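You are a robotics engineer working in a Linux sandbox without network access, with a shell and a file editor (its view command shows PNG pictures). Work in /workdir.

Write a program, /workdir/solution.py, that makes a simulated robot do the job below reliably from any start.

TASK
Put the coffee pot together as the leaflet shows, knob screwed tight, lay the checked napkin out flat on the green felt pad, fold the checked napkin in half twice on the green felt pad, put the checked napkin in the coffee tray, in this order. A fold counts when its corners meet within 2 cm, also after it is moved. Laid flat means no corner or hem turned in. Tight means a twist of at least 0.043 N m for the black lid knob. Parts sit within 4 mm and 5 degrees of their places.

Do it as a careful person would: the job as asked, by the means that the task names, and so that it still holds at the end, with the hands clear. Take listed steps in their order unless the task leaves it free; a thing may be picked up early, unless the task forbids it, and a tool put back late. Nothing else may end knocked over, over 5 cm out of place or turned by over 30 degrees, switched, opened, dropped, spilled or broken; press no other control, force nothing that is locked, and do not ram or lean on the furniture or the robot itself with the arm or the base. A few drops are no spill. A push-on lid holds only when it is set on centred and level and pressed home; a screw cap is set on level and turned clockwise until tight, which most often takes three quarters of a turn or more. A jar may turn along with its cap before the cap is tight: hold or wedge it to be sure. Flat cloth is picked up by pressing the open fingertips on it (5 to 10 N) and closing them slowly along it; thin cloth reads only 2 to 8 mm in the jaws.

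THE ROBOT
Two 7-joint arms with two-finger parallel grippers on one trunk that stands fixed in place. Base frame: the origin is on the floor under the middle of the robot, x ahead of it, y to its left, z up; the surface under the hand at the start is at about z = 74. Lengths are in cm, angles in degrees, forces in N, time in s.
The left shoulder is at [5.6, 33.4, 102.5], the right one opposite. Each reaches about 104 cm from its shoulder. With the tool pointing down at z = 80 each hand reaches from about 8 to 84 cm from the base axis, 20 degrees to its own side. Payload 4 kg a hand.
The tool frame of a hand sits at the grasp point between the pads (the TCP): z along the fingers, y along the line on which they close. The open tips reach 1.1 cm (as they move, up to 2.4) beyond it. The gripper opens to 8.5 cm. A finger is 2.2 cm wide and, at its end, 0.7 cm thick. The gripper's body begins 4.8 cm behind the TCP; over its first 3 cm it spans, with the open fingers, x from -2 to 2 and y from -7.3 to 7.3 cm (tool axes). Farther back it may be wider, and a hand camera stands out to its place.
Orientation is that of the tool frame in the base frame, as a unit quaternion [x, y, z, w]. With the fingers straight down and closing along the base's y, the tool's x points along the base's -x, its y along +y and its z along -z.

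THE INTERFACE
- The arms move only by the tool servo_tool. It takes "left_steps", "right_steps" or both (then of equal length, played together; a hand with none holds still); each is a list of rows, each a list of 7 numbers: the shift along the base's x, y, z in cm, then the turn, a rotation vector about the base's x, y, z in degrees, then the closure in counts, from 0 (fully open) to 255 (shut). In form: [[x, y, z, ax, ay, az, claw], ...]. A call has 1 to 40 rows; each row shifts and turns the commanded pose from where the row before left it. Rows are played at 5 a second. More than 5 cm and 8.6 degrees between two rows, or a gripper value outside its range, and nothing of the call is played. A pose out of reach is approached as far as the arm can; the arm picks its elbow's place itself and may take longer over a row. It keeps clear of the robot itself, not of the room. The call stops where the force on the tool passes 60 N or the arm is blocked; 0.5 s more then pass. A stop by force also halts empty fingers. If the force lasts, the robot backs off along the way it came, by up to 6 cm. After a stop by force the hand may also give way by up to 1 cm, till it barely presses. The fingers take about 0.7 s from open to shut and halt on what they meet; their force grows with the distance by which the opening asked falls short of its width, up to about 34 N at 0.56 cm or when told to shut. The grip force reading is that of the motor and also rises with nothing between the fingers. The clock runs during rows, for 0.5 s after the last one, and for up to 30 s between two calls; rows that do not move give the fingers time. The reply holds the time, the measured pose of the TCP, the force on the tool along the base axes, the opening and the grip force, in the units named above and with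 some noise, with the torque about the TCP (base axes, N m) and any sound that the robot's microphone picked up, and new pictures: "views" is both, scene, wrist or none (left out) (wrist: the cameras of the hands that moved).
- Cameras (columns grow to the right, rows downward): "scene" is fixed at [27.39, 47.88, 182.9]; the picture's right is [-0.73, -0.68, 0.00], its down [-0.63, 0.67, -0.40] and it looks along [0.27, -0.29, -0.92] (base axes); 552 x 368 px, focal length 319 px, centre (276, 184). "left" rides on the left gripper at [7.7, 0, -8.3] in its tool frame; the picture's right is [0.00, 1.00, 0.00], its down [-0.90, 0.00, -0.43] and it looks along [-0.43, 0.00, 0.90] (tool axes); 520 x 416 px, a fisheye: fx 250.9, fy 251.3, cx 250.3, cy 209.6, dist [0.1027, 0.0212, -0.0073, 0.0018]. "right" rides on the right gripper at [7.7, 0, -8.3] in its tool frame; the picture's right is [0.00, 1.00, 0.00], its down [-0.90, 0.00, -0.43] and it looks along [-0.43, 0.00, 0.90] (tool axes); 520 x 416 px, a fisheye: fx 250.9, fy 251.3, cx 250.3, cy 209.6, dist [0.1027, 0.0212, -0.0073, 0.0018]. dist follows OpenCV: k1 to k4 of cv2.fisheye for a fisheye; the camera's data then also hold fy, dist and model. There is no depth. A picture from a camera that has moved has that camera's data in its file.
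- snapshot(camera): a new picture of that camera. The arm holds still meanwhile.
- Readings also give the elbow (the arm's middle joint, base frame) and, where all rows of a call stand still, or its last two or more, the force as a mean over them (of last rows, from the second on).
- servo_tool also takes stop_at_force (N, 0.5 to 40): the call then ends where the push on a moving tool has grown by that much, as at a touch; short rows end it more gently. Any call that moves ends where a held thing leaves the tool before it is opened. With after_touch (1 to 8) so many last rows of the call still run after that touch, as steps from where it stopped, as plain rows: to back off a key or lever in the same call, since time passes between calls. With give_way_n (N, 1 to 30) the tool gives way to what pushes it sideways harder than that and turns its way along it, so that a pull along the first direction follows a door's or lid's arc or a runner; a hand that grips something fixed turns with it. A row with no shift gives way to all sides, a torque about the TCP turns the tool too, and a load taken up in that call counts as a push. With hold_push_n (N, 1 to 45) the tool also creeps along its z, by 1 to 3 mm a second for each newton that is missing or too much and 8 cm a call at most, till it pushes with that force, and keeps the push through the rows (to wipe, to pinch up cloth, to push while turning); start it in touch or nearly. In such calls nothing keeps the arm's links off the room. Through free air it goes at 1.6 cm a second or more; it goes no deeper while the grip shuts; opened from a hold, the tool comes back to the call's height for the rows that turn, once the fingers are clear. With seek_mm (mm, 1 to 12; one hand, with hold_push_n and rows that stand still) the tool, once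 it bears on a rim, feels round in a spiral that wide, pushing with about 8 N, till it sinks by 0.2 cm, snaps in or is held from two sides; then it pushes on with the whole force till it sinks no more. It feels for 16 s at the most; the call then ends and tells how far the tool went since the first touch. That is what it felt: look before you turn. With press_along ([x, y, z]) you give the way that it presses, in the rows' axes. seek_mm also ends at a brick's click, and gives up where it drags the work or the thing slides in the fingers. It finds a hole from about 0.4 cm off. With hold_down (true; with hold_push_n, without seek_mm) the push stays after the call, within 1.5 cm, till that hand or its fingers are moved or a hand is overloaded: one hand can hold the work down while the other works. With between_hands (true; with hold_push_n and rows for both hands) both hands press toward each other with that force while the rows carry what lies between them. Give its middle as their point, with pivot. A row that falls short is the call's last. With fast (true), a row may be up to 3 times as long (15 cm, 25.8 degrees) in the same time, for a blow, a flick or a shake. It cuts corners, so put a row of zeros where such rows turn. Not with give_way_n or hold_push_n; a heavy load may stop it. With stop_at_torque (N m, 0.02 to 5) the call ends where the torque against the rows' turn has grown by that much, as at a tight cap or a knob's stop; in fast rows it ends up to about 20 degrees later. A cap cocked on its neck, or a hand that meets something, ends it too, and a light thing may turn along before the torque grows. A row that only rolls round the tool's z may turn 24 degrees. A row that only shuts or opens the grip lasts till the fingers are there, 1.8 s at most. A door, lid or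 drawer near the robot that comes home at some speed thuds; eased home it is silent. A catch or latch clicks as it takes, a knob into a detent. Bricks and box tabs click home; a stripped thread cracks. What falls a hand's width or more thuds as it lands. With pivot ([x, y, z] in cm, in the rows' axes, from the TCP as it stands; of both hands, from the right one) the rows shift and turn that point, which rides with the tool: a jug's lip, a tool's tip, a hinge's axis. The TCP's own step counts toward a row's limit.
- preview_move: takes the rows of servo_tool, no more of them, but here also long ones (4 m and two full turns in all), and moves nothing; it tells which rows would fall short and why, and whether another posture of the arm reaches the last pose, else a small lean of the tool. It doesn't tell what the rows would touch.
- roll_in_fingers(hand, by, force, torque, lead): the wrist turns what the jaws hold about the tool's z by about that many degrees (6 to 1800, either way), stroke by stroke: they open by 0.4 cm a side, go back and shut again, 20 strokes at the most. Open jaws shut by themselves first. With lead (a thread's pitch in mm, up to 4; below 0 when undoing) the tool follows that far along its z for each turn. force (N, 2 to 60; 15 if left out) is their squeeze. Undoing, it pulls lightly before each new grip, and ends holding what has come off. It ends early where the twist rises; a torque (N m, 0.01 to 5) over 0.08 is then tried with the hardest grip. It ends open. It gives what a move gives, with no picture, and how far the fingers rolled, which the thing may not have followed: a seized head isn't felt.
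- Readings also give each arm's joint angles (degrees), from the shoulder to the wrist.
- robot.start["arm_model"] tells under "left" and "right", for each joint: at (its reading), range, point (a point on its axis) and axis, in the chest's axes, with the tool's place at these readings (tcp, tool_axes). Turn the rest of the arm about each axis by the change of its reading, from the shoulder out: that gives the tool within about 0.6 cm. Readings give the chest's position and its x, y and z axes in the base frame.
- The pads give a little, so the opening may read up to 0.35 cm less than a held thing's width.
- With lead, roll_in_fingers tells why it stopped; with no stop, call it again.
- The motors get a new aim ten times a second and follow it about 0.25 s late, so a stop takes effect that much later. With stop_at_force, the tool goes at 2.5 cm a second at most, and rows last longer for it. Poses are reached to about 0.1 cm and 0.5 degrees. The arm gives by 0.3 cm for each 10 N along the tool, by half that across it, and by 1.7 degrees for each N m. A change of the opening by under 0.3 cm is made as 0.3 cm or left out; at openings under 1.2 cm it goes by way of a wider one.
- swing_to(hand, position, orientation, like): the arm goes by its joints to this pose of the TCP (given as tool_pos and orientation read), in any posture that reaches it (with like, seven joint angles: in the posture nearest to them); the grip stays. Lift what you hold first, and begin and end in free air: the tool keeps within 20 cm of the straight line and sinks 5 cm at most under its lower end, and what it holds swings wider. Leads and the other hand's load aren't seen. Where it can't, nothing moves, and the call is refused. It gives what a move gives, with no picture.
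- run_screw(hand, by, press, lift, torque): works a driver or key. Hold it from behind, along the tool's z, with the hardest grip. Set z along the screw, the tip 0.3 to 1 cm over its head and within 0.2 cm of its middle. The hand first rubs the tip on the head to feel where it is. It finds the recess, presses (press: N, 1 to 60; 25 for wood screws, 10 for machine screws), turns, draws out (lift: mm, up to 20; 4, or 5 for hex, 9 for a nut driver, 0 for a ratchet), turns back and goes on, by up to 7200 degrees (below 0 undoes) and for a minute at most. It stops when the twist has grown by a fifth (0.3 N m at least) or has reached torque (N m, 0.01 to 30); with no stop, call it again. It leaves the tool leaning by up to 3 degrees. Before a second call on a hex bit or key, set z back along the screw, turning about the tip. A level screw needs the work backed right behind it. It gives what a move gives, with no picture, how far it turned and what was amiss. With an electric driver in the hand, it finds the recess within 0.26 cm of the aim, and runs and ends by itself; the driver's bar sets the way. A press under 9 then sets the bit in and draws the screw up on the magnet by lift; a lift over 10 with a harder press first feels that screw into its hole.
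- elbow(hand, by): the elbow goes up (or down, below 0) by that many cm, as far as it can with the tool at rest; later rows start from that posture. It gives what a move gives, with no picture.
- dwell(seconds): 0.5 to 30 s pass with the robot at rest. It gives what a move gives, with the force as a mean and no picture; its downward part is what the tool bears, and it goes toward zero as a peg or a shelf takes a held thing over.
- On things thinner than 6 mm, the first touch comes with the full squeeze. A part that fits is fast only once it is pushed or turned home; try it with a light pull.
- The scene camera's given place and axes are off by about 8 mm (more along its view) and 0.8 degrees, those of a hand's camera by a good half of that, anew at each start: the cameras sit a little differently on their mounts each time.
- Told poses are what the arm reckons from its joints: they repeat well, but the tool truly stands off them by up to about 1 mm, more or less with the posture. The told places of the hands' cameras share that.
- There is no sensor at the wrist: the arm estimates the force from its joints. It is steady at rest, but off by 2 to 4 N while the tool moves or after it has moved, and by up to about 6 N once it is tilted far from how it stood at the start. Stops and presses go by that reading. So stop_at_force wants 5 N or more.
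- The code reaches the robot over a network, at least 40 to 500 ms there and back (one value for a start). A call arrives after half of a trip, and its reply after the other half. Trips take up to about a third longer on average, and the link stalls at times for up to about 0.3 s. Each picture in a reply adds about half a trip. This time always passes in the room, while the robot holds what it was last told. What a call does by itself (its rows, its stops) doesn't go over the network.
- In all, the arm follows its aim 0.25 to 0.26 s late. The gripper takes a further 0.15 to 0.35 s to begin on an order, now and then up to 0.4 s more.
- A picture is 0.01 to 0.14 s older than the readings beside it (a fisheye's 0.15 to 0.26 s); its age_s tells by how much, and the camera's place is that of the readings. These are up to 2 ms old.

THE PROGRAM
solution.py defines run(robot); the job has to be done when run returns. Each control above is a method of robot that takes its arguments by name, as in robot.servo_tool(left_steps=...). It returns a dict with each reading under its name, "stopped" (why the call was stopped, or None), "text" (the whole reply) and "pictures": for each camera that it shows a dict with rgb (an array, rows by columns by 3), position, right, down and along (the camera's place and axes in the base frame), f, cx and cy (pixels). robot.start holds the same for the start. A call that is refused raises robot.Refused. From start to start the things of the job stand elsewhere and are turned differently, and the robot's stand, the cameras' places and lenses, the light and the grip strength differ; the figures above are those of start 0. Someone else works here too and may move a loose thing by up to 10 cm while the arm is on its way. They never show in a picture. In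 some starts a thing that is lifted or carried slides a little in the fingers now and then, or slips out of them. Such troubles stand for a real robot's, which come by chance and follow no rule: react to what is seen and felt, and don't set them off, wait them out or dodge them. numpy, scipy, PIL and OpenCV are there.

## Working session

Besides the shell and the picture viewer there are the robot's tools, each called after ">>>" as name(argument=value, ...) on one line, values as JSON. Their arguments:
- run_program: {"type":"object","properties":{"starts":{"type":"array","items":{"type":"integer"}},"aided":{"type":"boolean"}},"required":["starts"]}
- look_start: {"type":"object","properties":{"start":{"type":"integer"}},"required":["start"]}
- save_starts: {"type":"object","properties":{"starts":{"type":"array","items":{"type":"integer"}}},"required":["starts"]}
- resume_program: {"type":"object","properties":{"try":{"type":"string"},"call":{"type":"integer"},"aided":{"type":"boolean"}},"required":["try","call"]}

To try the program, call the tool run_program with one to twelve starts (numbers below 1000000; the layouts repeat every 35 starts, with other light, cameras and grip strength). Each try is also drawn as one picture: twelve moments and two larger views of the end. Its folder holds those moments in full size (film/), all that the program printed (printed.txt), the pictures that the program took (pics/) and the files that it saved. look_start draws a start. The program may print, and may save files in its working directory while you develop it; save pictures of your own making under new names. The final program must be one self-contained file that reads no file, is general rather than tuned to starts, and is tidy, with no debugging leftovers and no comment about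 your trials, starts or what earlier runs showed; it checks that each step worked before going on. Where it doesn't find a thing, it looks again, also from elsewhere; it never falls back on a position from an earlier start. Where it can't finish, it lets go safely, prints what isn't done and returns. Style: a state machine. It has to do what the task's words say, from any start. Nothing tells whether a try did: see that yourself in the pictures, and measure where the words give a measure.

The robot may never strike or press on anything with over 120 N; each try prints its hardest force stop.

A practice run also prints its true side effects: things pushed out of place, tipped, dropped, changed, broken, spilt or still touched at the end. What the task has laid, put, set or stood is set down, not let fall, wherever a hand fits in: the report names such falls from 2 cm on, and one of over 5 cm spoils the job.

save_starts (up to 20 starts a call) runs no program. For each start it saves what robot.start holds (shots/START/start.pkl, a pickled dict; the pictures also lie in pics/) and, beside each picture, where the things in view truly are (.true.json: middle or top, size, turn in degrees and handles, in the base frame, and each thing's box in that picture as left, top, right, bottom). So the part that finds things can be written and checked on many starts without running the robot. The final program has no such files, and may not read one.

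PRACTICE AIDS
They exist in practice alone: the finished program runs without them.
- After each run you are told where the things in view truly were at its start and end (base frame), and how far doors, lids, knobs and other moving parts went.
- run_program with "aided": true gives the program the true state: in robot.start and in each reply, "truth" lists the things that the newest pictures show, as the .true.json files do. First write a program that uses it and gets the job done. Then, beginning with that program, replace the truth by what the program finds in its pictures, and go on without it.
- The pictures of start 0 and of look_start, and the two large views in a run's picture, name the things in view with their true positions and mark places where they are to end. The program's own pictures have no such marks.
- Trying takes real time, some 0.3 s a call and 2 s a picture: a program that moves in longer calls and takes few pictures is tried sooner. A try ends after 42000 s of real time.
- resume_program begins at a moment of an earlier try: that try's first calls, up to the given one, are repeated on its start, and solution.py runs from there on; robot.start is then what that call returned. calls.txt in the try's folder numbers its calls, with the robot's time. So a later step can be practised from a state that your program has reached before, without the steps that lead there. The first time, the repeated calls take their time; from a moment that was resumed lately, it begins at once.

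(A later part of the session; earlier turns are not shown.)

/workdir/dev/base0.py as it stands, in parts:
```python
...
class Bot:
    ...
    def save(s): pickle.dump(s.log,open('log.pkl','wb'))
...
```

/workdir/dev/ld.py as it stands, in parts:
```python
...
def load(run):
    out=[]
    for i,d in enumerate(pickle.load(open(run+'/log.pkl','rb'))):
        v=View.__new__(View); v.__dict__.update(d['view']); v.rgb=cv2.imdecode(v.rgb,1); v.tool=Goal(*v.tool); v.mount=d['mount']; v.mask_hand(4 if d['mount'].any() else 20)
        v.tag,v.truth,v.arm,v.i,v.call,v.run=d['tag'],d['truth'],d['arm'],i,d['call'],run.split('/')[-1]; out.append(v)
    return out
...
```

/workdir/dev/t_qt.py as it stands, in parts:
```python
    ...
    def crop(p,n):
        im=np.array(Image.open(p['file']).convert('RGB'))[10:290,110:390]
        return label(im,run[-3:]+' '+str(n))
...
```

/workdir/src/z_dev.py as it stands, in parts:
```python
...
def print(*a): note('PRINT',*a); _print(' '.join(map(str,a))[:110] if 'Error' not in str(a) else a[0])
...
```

View /workdir/runs/145_start385/film.png

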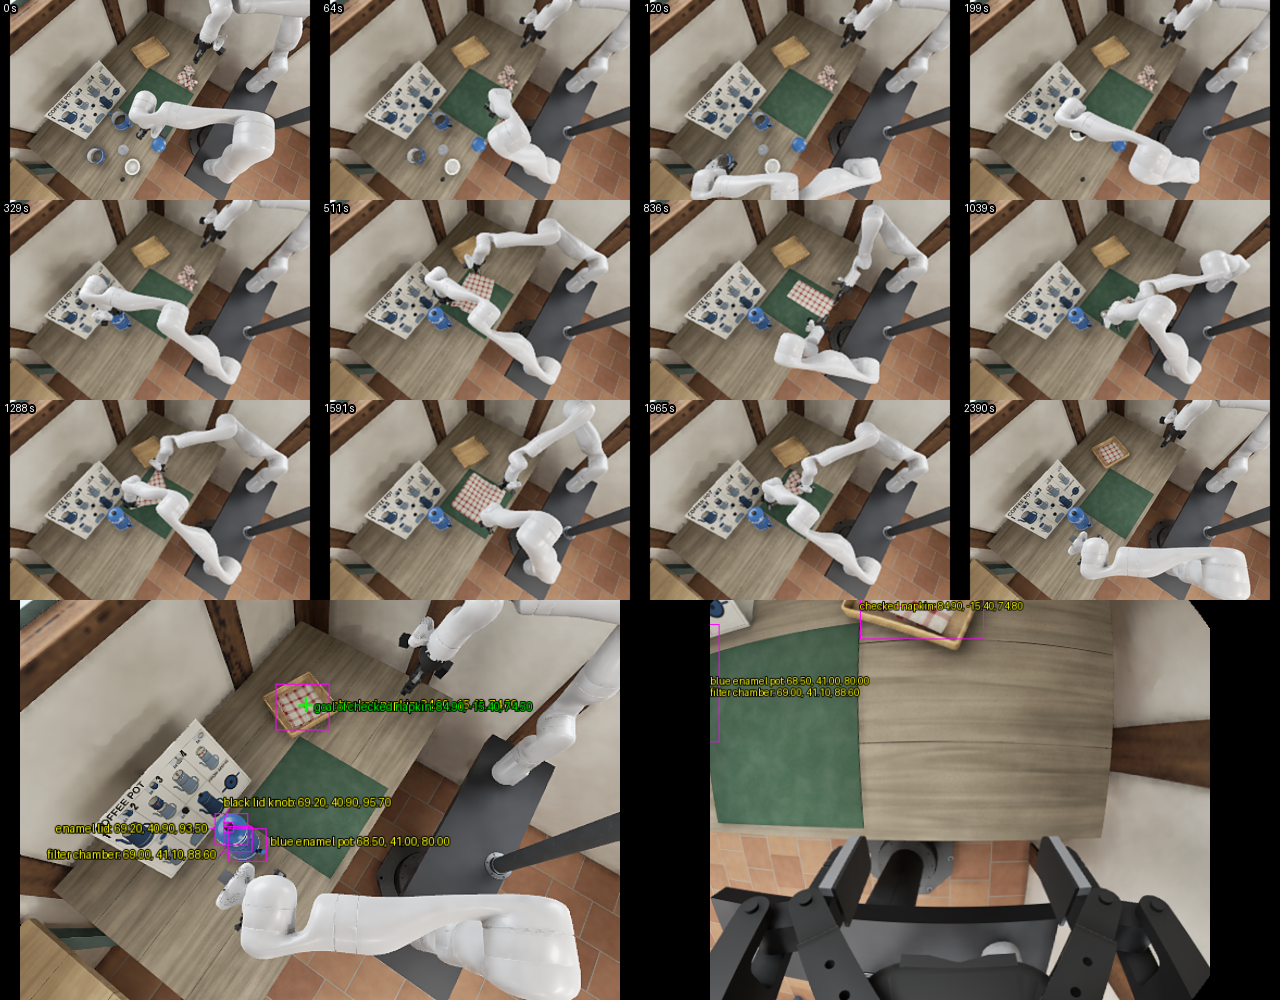

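```bash
cd /workdir && sed -n 1,200p src/o_fold.py | cut -c1-170 | head -230; cat src/y_run.py; ls runs/145_start392/pics | tail -40 | tr '\n' ' '; tail -75 runs/145_start392/calls.txt | tr '\n' ';'
```

```text
NEAR, FAR = [3, 0], [2, 1]  # the left and right corners of a Quadrangle's ends
JAWS_OUT = 1.2  # from the table's edge to the middle of the jaws
CREEP = ((0.1, 0.2), (0.3, 0.25))  # by which the upper layers of each fold go on, ahead and to the left, as they settle


def side_goal(arm, tips, lean, flip, gap=SHUT, toe=0.0):
    """The goal with the fingertips there, pointing inward from the arm's own side.

    flip rolls the jaws away from the robot, and toe turns the fingers away from it.
    """
    axes = turn(UP * arm.side * toe) @ attitude(arm.side * flip, (0, -arm.side * lean))
    return Goal(tips - tip_length(gap) * axes[:, 2], axes, gap)


def carried(points, marks, moved):
    """Where two points go when the two marks that they belong to are moved."""
    return Rectangle(moved, bearing(moved[0] - moved[1]) - bearing(marks[0] - marks[1]), None).place(points - marks)


class EdgeWork(ClothWork):
    """Slides the napkin's near end just over the table's edge, where the jaws can take its corners by their faces.

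    The napkin has been folded so many times. Its end overhangs by so much, and the fingertips reach in by bite.
    """

    patience = 16
    folds, bite = 0, 2.3

    def __init__(self, rig, leeway):
        super().__init__(rig)
        self.hands, self.leeway = rig.arms, leeway
        self.cloth = self.shape = self.ends = self.thickness = None
        self.turned = self.folds == 0

    @property
    def length(self):
        return SIDE / 2 if self.folds == 2 else SIDE

    @property
    def overhang(self):
        """More layers need more of it, and droop less. After a miss it is varied."""
        return (1.1, 1.7, 2.2)[self.folds] + (0, 0.35, -0.35)[self.visits["recover"]]

    @property
    def piece(self):
        """The Rectangle that stands on the near corners."""
        left, right = self.ends
        yaw = float(wrap(bearing(left - right) - 90))
        return Rectangle((left + right + self.length * heading(yaw)) / 2, yaw, np.array([self.length, norm(left - right)]))

    def measure(self):
        self.cloth = self.look_at_cloth()
        self.shape = self.cloth.quadrangle()
        self.ends = self.shape.corners[NEAR]

    def check_size(self, folds, lengthwise):
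        report("FOLD%d" % folds, self.shape)
        wanted = SIDE / np.array([(1, 1), (1, 2) if lengthwise else (2, 1), (2, 2)][folds])
        if np.abs(self.shape.hems - np.tile(wanted * 1.015, 2)).max() > 2 or self.shape.waviness > 2:
            raise Spoilt("the napkin does not lie as it should after %d folds" % folds)

    def check_layers(self):
        """A corner that drops from the jaws may end hidden, but they then read a layer less on the way."""
        if self.thickness < (0, 0.18, 0.25)[self.folds] - self.leeway / 20:
            raise Spoilt("a corner has slipped from the jaws")

    def follow(self, views, end, expected, reach):
        """Where the two corners of one end have got to since the piece was measured, by the pattern near them."""
        corners = self.shape.corners[end]
        marks = Rectangle(corners, self.shape.yaw, None).place(np.array([(8, 4), (-4, 4), (-4, -4), (8, -4)])[end])
        moved = [find_again(self.cloth.view, view, at(mark, PAD_TOP + 0.12 * 2 ** self.folds), guess, reach)[0]
                 for view, mark, guess in zip(views, marks, carried(marks, corners, expected))]
        return carried(corners, marks, np.array(moved))

    def slide(self, *poses, ahead=0.5):
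        """Moves the piece through the poses: folded by the spread fingers of one hand, whole by two hands at its leading end."""
        if self.folds:
            self.shove(poses, {self.rig.right: [ahead, 0]}, 8.4, -90 * (self.folds == 1))
        else:
            lead = 8 if poses[-1][0] > poses[0][0] + 1 else -8
            self.shove(poses, {arm: [lead, 10 * arm.side] for arm in self.rig.arms})
        self.room.napkin = np.array(poses[-1][:2])

    def at_edge(self, *stations):
        """Paths that take the lower fingertips through the stations.

        A station is: out from the table's edge, in from the cloth's side, height, gap and toe.
        """
        def goal(arm, side, out, inside, height, gap, toe):
            lower = side_goal(arm, at(self.pad.place([TABLE_EDGE - out, side - arm.side * inside]), TABLE + height), 55, 0, gap, toe)
            return lower._replace(pos=lower.pos + arm.side * gap / 2 * lower.axes[:, 1])

        sides = dict(zip(self.rig.arms, (self.ends - self.pad.centre) @ self.pad.axes[1]))
        return {arm: [goal(arm, sides[arm], *station) for station in stations] for arm in self.hands}

    # The states.

    def begin(self):
        return self.assess

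    def recover(self):
        following = super().recover()
        if self.visits["recover"] > 2:
            raise Spoilt("the napkin's end cannot be taken")
        return following

    def assess(self):
        self.measure()
        if self.turned and self.pad.beyond(self.ends).max() > 0:
            return self.draw_back
        self.check_size(self.folds, self.turned)
        return self.slide_to_edge if self.turned else self.quarter_turn

    def draw_back(self):
        self.slide(*([*self.shape.centre + ahead * self.pad.axes[0], self.shape.yaw] for ahead in (0, 7)))
        return self.assess

    def quarter_turn(self):
        """Turns the piece clockwise, which brings its loose corners to the near right.

        The near half tends to lag and buckle, so the hand presses nearer to it, turns too far and comes back.
        """
        middle = self.pad.place([-0.5, -0.5])
        self.slide([*self.shape.centre, self.shape.yaw + 90], [*middle, 80], [*middle, -18], [*middle, 2], ahead=-0.8)
        self.turned = True
        return self.assess

    def slide_to_edge(self):
        centre = self.pad.place([TABLE_EDGE - self.overhang + self.length / 2, (-2.6, -7, -5)[self.folds]])
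        ready = Rectangle(centre, self.pad.yaw, self.piece.size)
        for _ in range(3):
            self.slide(*([*piece.centre, piece.yaw] for piece in (self.piece, ready)))
            views = [self.view_napkin()] * 2
            far = self.follow(views, FAR, ready.corners[FAR], 5)
            self.ends = self.follow(views, NEAR, carried(self.shape.corners[NEAR], self.shape.corners[FAR], far), 1.7)
            note("astray", self.ends - ready.corners[NEAR], self.ends, NAP())
            if (np.abs(self.ends - ready.corners[NEAR]) < [0.6 if self.folds else 0.3, 1.5]).all():
                return self.grip_end
        return self.assess

    def grip_end(self):
        """The lower fingers come up the table's face under the drooping corners, and stroke them outward."""
        rig, droop = self.rig, self.overhang + 0.5
        for arm, (goal,) in self.at_edge((-2, -8, 21, 7.5, 4)).items():
            rig.swing(arm, goal)
        rig.go(self.at_edge((0, -1.8, 3, 7.5, 4)))
        rig.go(self.at_edge((1.9, -1.8, 1, 7.5, 8), (1.7, -1.8, -droop, 7.5, 10), (JAWS_OUT, 3.6, -2.5 - droop, 7.5, 10)), step=1.2, rest=1)
        both(rig, "in", self.hands)
        rig.go(self.at_edge((JAWS_OUT, self.bite + 0.4, -1.6, 6, 6), (JAWS_OUT, self.bite, 0, 2.2, 2)), step=0.3, rest=2)
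        both(rig, "up", self.hands)
        for arm, path in reversed(self.at_edge((JAWS_OUT, self.bite, 0, SHUT, 2)).items()):
            rig.go({arm: path}, step=0.6, rest=4)
        both(rig, "shut", self.hands)
        self.check_hold(self.hands)
        return self.carry


class Folding(EdgeWork):
    """Halves the napkin by turning its near end over onto its far end."""

    def __init__(self, rig, leeway, folds):
        self.folds = folds
        super().__init__(rig, leeway)

    def over_piece(self, far, *stations, inside=EdgeWork.bite, gap=SHUT):
        """Paths that take the near corners through the stations (back from the far corners, height, flip, most lean).

        Where the two ends differ in width, the loose corners of a folded piece, on the right, are the ones to meet.
        """
        left, right = far
        half = self.piece.size[1] / 2
        end = Rectangle(right + half * unit(left - right) if self.folds else (left + right) / 2, bearing(left - right) - 90, None)
        spare = dict(zip(self.hands, TABLE_EDGE - JAWS_OUT - (self.ends - self.pad.centre) @ self.pad.axes[0]))

        def goal(arm, back, height, flip, most):
            tips = at(end.place([-back - spare[arm], arm.side * (half - inside)]) - CREEP[self.folds], PAD_TOP + height)
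            options = []
            for lean, short in sorted(itertools.product(range(most, -15, -5), range(0, 60, 10)), key=lambda way: way[1] - way[0]):
                wide = side_goal(arm, tips + [0, arm.side * (inside + 0.5), 0], lean, flip - short)
                options.append((min(self.ease(arm, wide), 90 - arm.posture(wide)[6]), lean, flip - short))
                if options[-1][0] > 0.2:
                    break
            return side_goal(arm, tips, *max(options)[1:], gap)

        return {arm: [goal(arm, *station) for station in stations] for arm in self.hands}

    # The states.

    def carry(self):
        """The jaws roll with the slope of the cloth, lest it pleat behind them.

        Lifting draws the far end nearer, so on the way down the cameras look where that has come to rest.
        """
        rig, trail = self.rig, (22.3, 20.9)[self.folds]
        far = self.ends + (self.overhang + trail - (2.8, 1)[self.folds]) * self.pad.axes[0]
        self.bear(self.over_piece(far, (trail + 0.5, 5, 20, 60), (trail, 17, 70, 75), (17, 15.2, 90, 75), (13, 13.8, 102, 75),
                                  (9.5, 12.3, 114, 75), (8, 11.4, 140, 60)), step=1.5, rest=2)
        self.thickness = rig.right.gap


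# ---------------------------------------------------------------- the job

class Job(Machine):
    """The steps of the task in their order, each done by a machine of its own."""

    DUTIES = ("putting the coffee pot together", "laying the napkin out flat", "folding the napkin twice",
              "putting the napkin in the tray")

    def __init__(self, rig):
        super().__init__(rig)
        self.done = 0

    @property
    def leeway(self):
        """The folds are judged strictly at first, and a little less so with each new attempt."""
        return 0.035 * (self.visits["spread"] - 1)

    def step(self, machine, following, done):
        """Runs a step's machine. A napkin that has come into disorder is laid out anew."""
        try:
            if not machine.run():
                return self.withdraw
        except Spoilt as spoilt:
            print(spoilt)
            self.done = 1
            return self.spread
        self.done = done
        return following

    # The states.

    def begin(self):
        return self.step(Bearings(self.rig), self.assemble, 0)

    def assemble(self):
        return self.step(Assembly(self.rig), self.spread, 1)

    def spread(self):
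        return self.step(Spreading(self.rig), self.fold, 2)

    def fold(self):
        return self.step(Folding(self.rig, self.leeway, 0), self.fold_again, 2)

    def fold_again(self):
        return self.step(Folding(self.rig, self.leeway, 1), self.stow, 3)

    def stow(self):
        return self.step(Stowing(self.rig, self.leeway), self.withdraw, 4)

    def withdraw(self):
        for arm in self.rig.arms:
            self.park(arm)

    def recover(self):
        self.abandon()
        return self.withdraw


def run(robot):
    job = Job(Rig(robot))
    job.run()
    if job.done < len(job.DUTIES):
        print("Not done: %s." % "; ".join(job.DUTIES[job.done:]))
248_right.json 248_right.png 258_right.json 258_right.png 260_right.json 260_right.png 269_right.json 269_right.png 279_left.json 279_left.png 280_right.json 280_right.png 287_right.json 287_right.png 289_right.json 289_right.png 297_right.json 297_right.png 304_right.json 304_right.png 313_left.json 313_left.png 314_right.json 314_right.png 322_right.json 322_right.png 324_right.json 324_right.png 326_right.json 326_right.png 334_right.json 334_right.png 340_right.json 340_right.png 350_left.json 350_left.png 352_left.json 352_left.png 357_right.json 357_right.png 239 616.1 s servo_tool;240 618.9 s servo_tool;241 623.5 s swing_to;242 627.5 s swing_to;243 630.7 s servo_tool;244 631.0 s snapshot;245 633.2 s servo_tool;246 633.5 s snapshot;247 636.7 s servo_tool;248 638.1 s servo_tool;249 646.9 s servo_tool;250 651.5 s servo_tool;251 652.5 s servo_tool;252 656.5 s servo_tool;253 656.8 s snapshot;254 661.2 s servo_tool;255 662.6 s servo_tool;256 666.5 s servo_tool;257 667.6 s servo_tool;258 671.7 s servo_tool;259 672.0 s snapshot;260 675.3 s swing_to;261 681.5 s swing_to;262 684.0 s servo_tool;263 687.2 s servo_tool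;264 692.1 s servo_tool;265 694.1 s servo_tool;266 696.1 s servo_tool;267 704.3 s servo_tool;268 704.6 s snapshot;269 705.0 s snapshot;270 711.1 s servo_tool;271 714.7 s servo_tool;272 717.5 s servo_tool;273 722.7 s swing_to;274 726.8 s swing_to;275 729.9 s servo_tool;276 730.1 s snapshot;277 733.7 s servo_tool;278 734.0 s snapshot;279 738.5 s servo_tool;280 738.8 s snapshot;281 743.0 s servo_tool;282 744.5 s servo_tool;283 753.4 s servo_tool;284 757.9 s servo_tool;285 759.0 s servo_tool;286 762.0 s servo_tool;287 762.3 s snapshot;288 765.4 s servo_tool;289 766.8 s servo_tool;290 771.8 s servo_tool;291 773.0 s servo_tool;292 776.0 s servo_tool;293 776.3 s snapshot;294 783.0 s swing_to;295 785.5 s servo_tool;296 789.0 s servo_tool;297 794.0 s servo_tool;298 796.0 s servo_tool;299 799.0 s servo_tool;300 807.9 s servo_tool;301 809.7 s servo_tool;302 810.0 s snapshot;303 815.6 s servo_tool;304 815.9 s snapshot;305 821.6 s servo_tool;306 823.8 s servo_tool;307 828.1 s servo_tool;308 834.3 s servo_tool;309 834.6 s snapshot;310 839.3 s servo_tool;311 841.8 s servo_tool;312 842.7 s servo_tool;313 846.5 s swing_to;
```

```bash
cd /workdir && python3 - <<'E'
from PIL import Image, ImageDraw
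import glob
W,H=400,300
sheet=Image.new('RGB',(4*W,3*H))
for i,s in enumerate(range(383,393)):
    f=sorted(glob.glob(f'runs/145_start{s}/film/*.png'))[-1]
    im=Image.open(f).convert('RGB'); w,h=im.size
    im=im.crop((int(.12*w),0,int(.88*w),int(.855*h))).resize((W,H),Image.LANCZOS)
    ImageDraw.Draw(im).text((4,4),str(s),fill=(255,255,0))
    sheet.paste(im,((i%4)*W,(i//4)*H))
sheet.save('/tmp/ends145.png')
E
```

```text
(no output)
```

View /tmp/ends145.png

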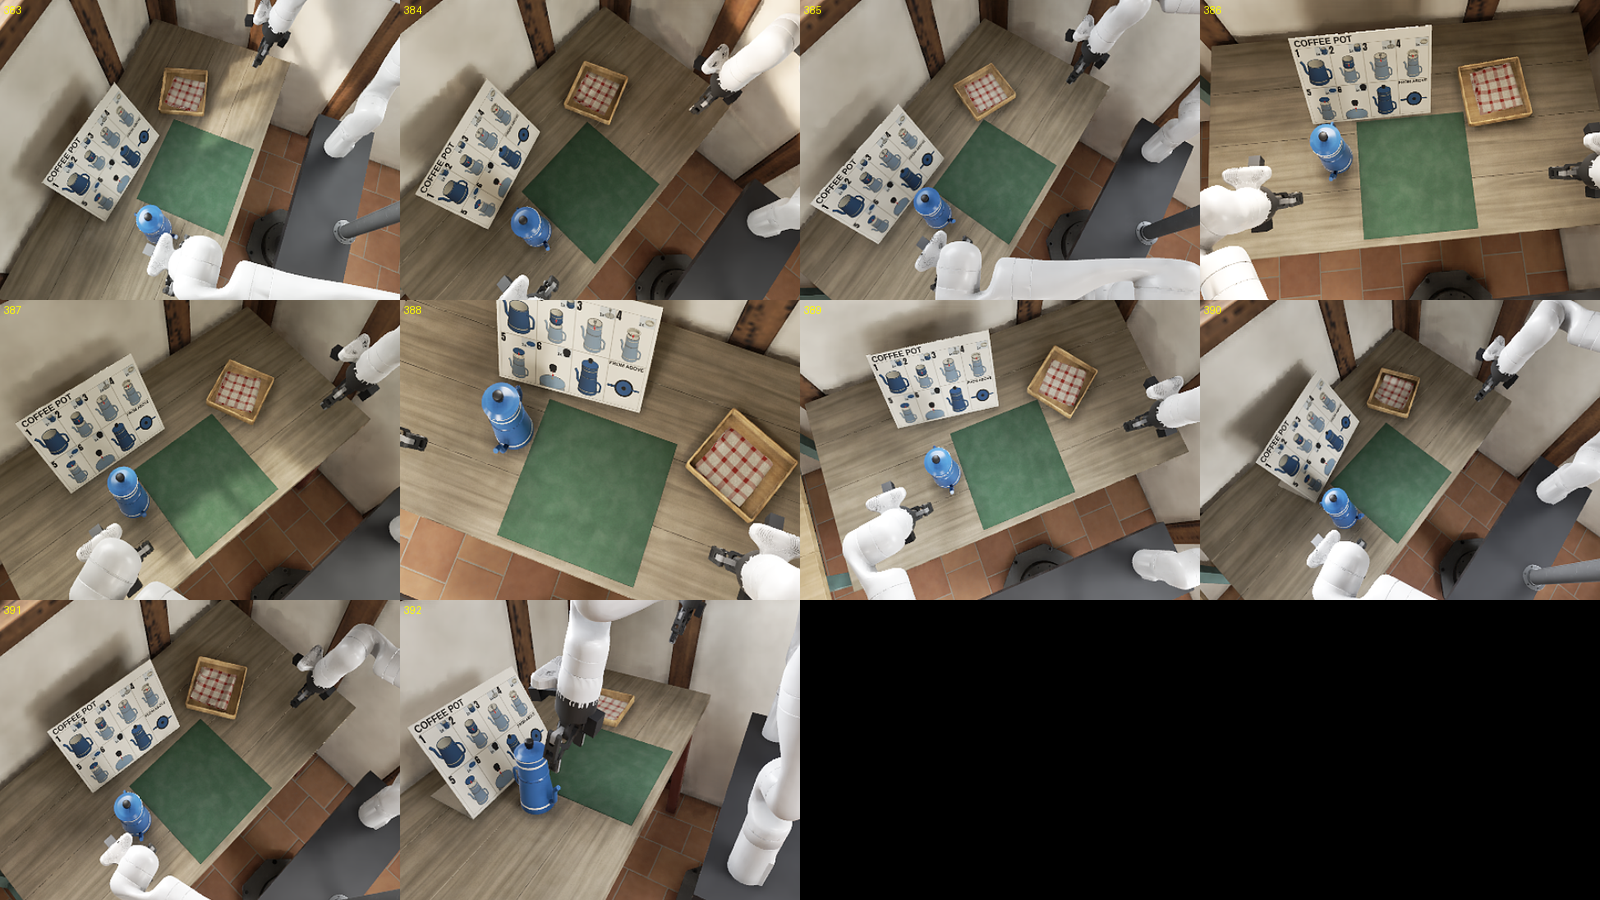

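```bash
cd /workdir && python3 - <<'E'
from PIL import Image, ImageDraw
import glob, json, numpy as np, cv2, os
def top(f, c, half=22, n=352):
    j=json.load(open(f[:-4]+'.json')); j=j.get('camera',j)
    im=np.array(Image.open(f).convert('RGB'))
    g=np.linspace(half,-half,n); X,Y=np.meshgrid(c[0]+g,c[1]+g,indexing='ij')
    P=np.stack([X,Y,np.full_like(X,74.5)],-1)-np.array(j['position'])
    x,y,z=P@np.array(j['right']),P@np.array(j['down']),P@np.array(j['along'])
    r=np.hypot(x,y)+1e-9; t=np.arctan2(r,z); k=j['dist']
    td=t*(1+k[0]*t**2+k[1]*t**4+k[2]*t**6+k[3]*t**8)
    fx=j.get('f',j.get('fx'))
    u=fx*td*x/r+j['cx']; v=j['fy']*td*y/r+j['cy']
    return cv2.remap(im,u.astype('f4'),v.astype('f4'),cv2.INTER_LINEAR), np.array(j['position'])
pads={383:(58,.3),384:(63,.3),385:(58,15.3),386:(58,15.3),387:(63,10.3),388:(58,.3),389:(58,.3),390:(63,5.3),391:(58,5.3),392:(58,15.3)}
sheet=Image.new('RGB',(4*352,3*352))
for i,(s,c) in enumerate(pads.items()):
    best=None
    for f in sorted(glob.glob(f'runs/145_start{s}/pics/*_right.png'),key=lambda p:int(os.path.basename(p).split('_')[0])):
        im,pos=top(f,c,n=88)
        if pos[2]<95 or np.hypot(*(pos[:2]-c))>22: continue
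        a=im.astype(float); green=a[...,1]>1.12*a[...,0]
        inner=1-green[19:69,19:69].mean()
        near=green[75:79,20:68].mean()
        if inner>.93 and near>.6 and green[10:78,10:78].mean()>.12: best=f
    im=Image.fromarray(top(best,c)[0]) if best else Image.new('RGB',(352,352))
    ImageDraw.Draw(im).text((4,4),f'{s} {os.path.basename(best) if best else None}',fill=(255,255,0))
    print(s,best,len(glob.glob(f'runs/145_start{s}/pics/*.png')), max(int(os.path.basename(p).split('_')[0]) for p in glob.glob(f'runs/145_start{s}/pics/*.png')))
    sheet.paste(im,((i%4)*352,(i//4)*352))
sheet.save('/tmp/flat145.png')
E
grep -n -E "report\(|note\(|both\(|NAP\(" solution.py | head; cmp solution.py runs/145_start392/solution.py && echo same-as-run
```

```text
383 runs/145_start383/pics/486_right.png 95 603
384 runs/145_start384/pics/316_right.png 74 412
385 runs/145_start385/pics/809_right.png 137 901
386 runs/145_start386/pics/721_right.png 121 828
387 runs/145_start387/pics/444_right.png 90 538
388 runs/145_start388/pics/408_right.png 83 503
389 runs/145_start389/pics/277_right.png 73 402
390 runs/145_start390/pics/395_right.png 78 490
391 runs/145_start391/pics/277_right.png 70 374
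392 runs/145_start392/pics/260_right.png 69 357
same-as-run
```

View /tmp/flat145.png

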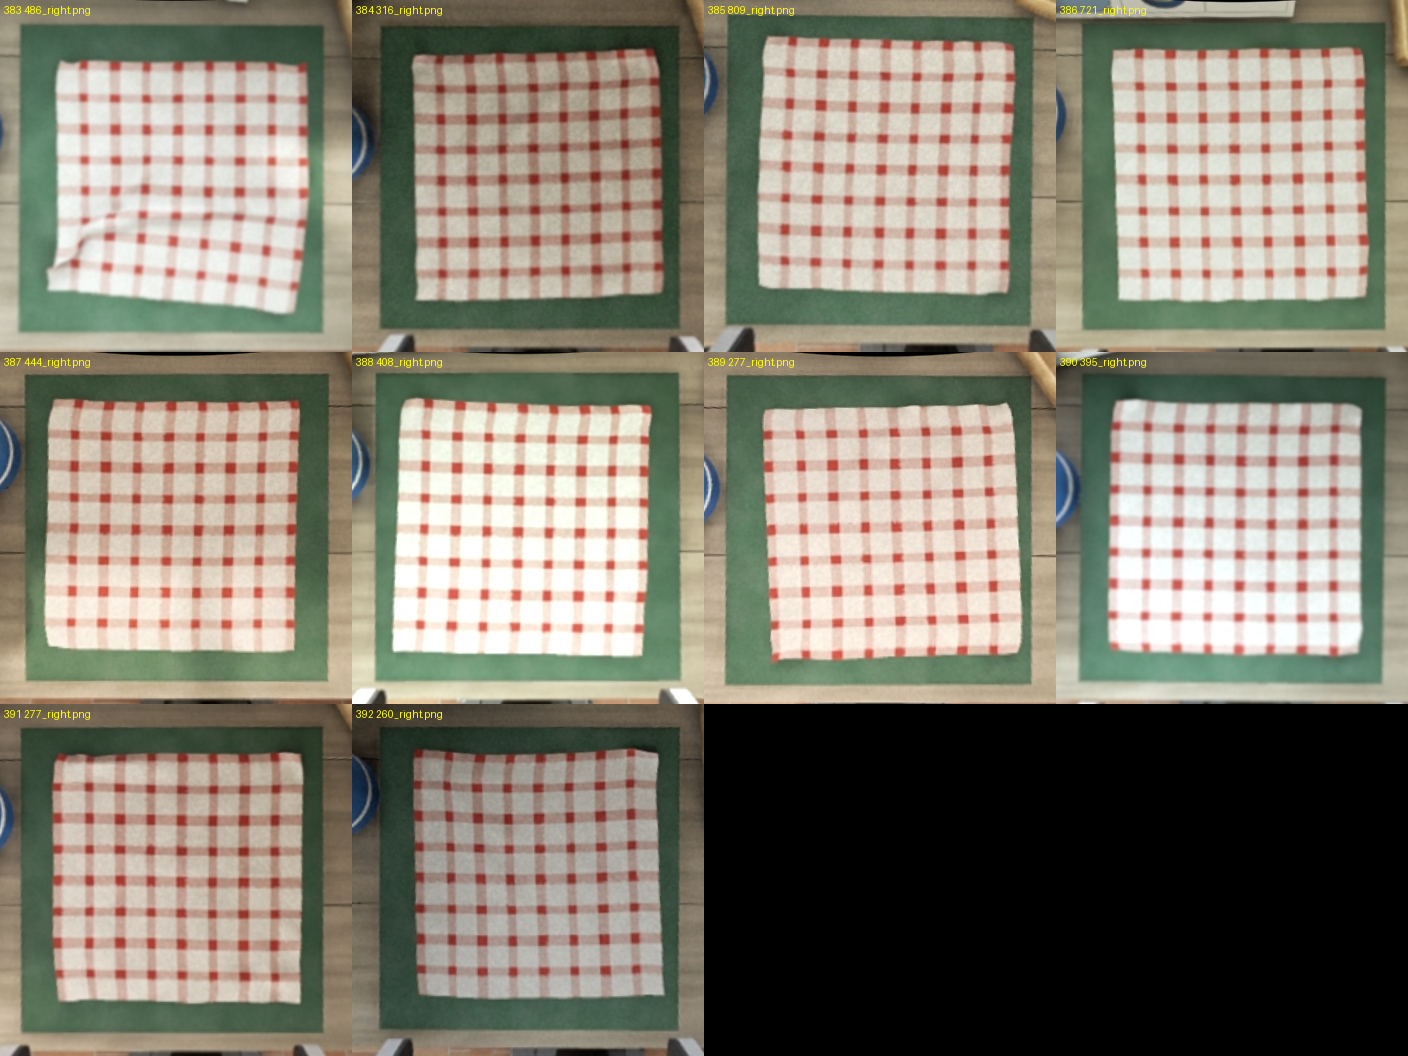

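```bash
cd /workdir && python3 - <<'E'
from PIL import Image, ImageDraw
import glob, os
fs=[f for f in sorted(glob.glob('runs/145_start383/pics/*.png'),key=lambda p:int(os.path.basename(p).split('_')[0])) if int(os.path.basename(f).split('_')[0])>=486][:12]
sheet=Image.new('RGB',(4*390,3*312))
for i,f in enumerate(fs):
    im=Image.open(f).convert('RGB').resize((390,312),Image.LANCZOS); ImageDraw.Draw(im).text((4,4),os.path.basename(f),fill=(255,255,0)); sheet.paste(im,((i%4)*390,(i//4)*312))
sheet.save('/tmp/s383.png')
E
```

```text
(no output)
```

View /tmp/s383.png

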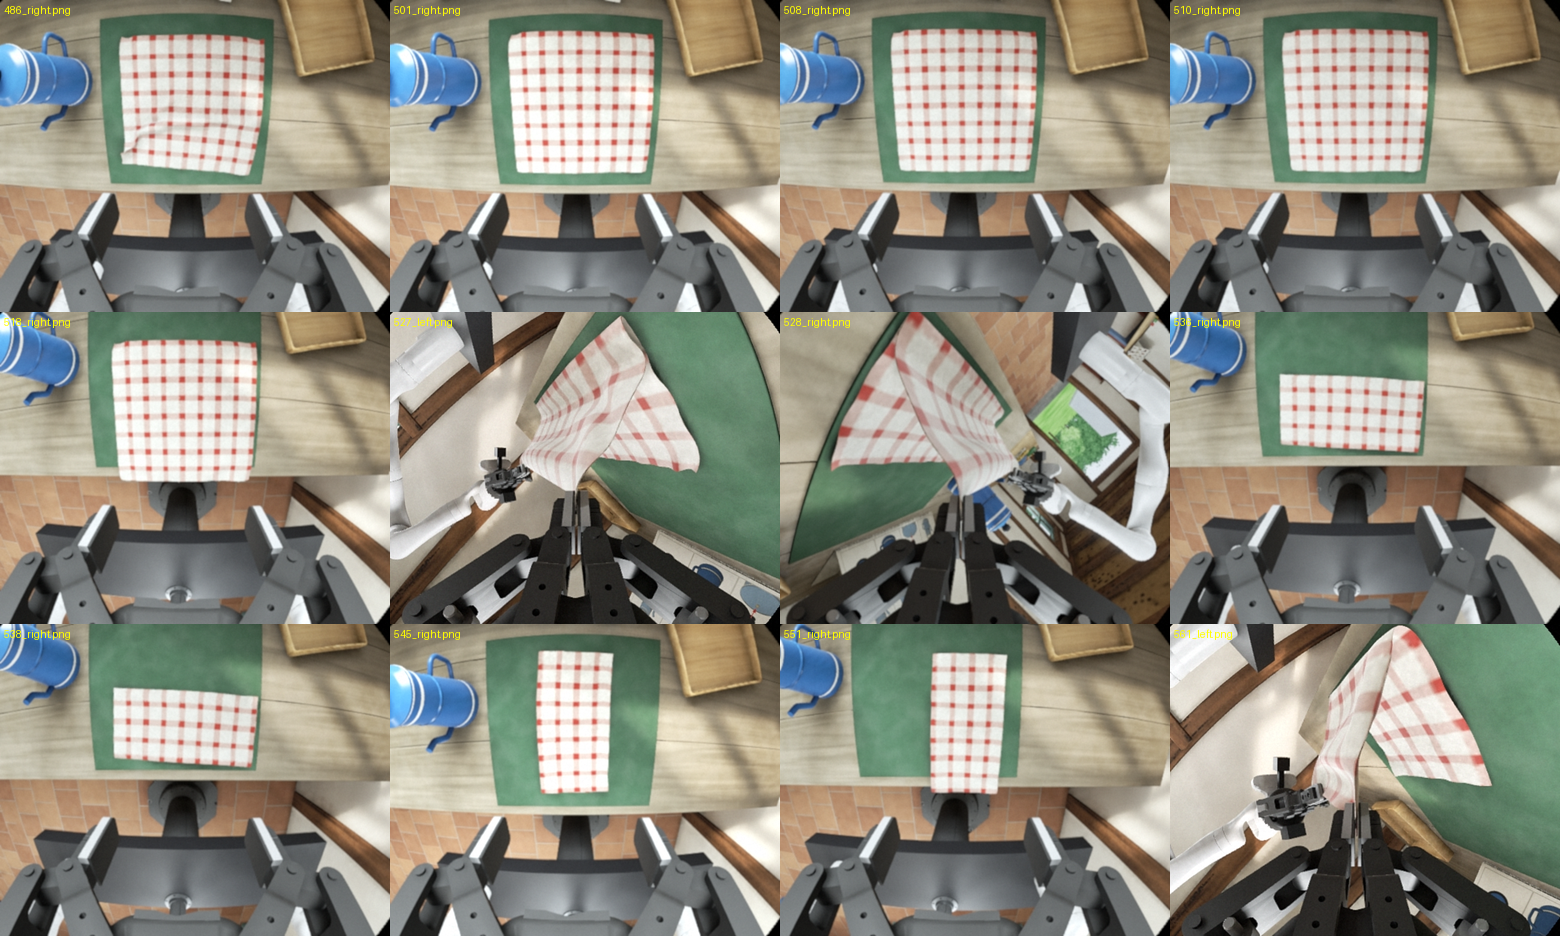

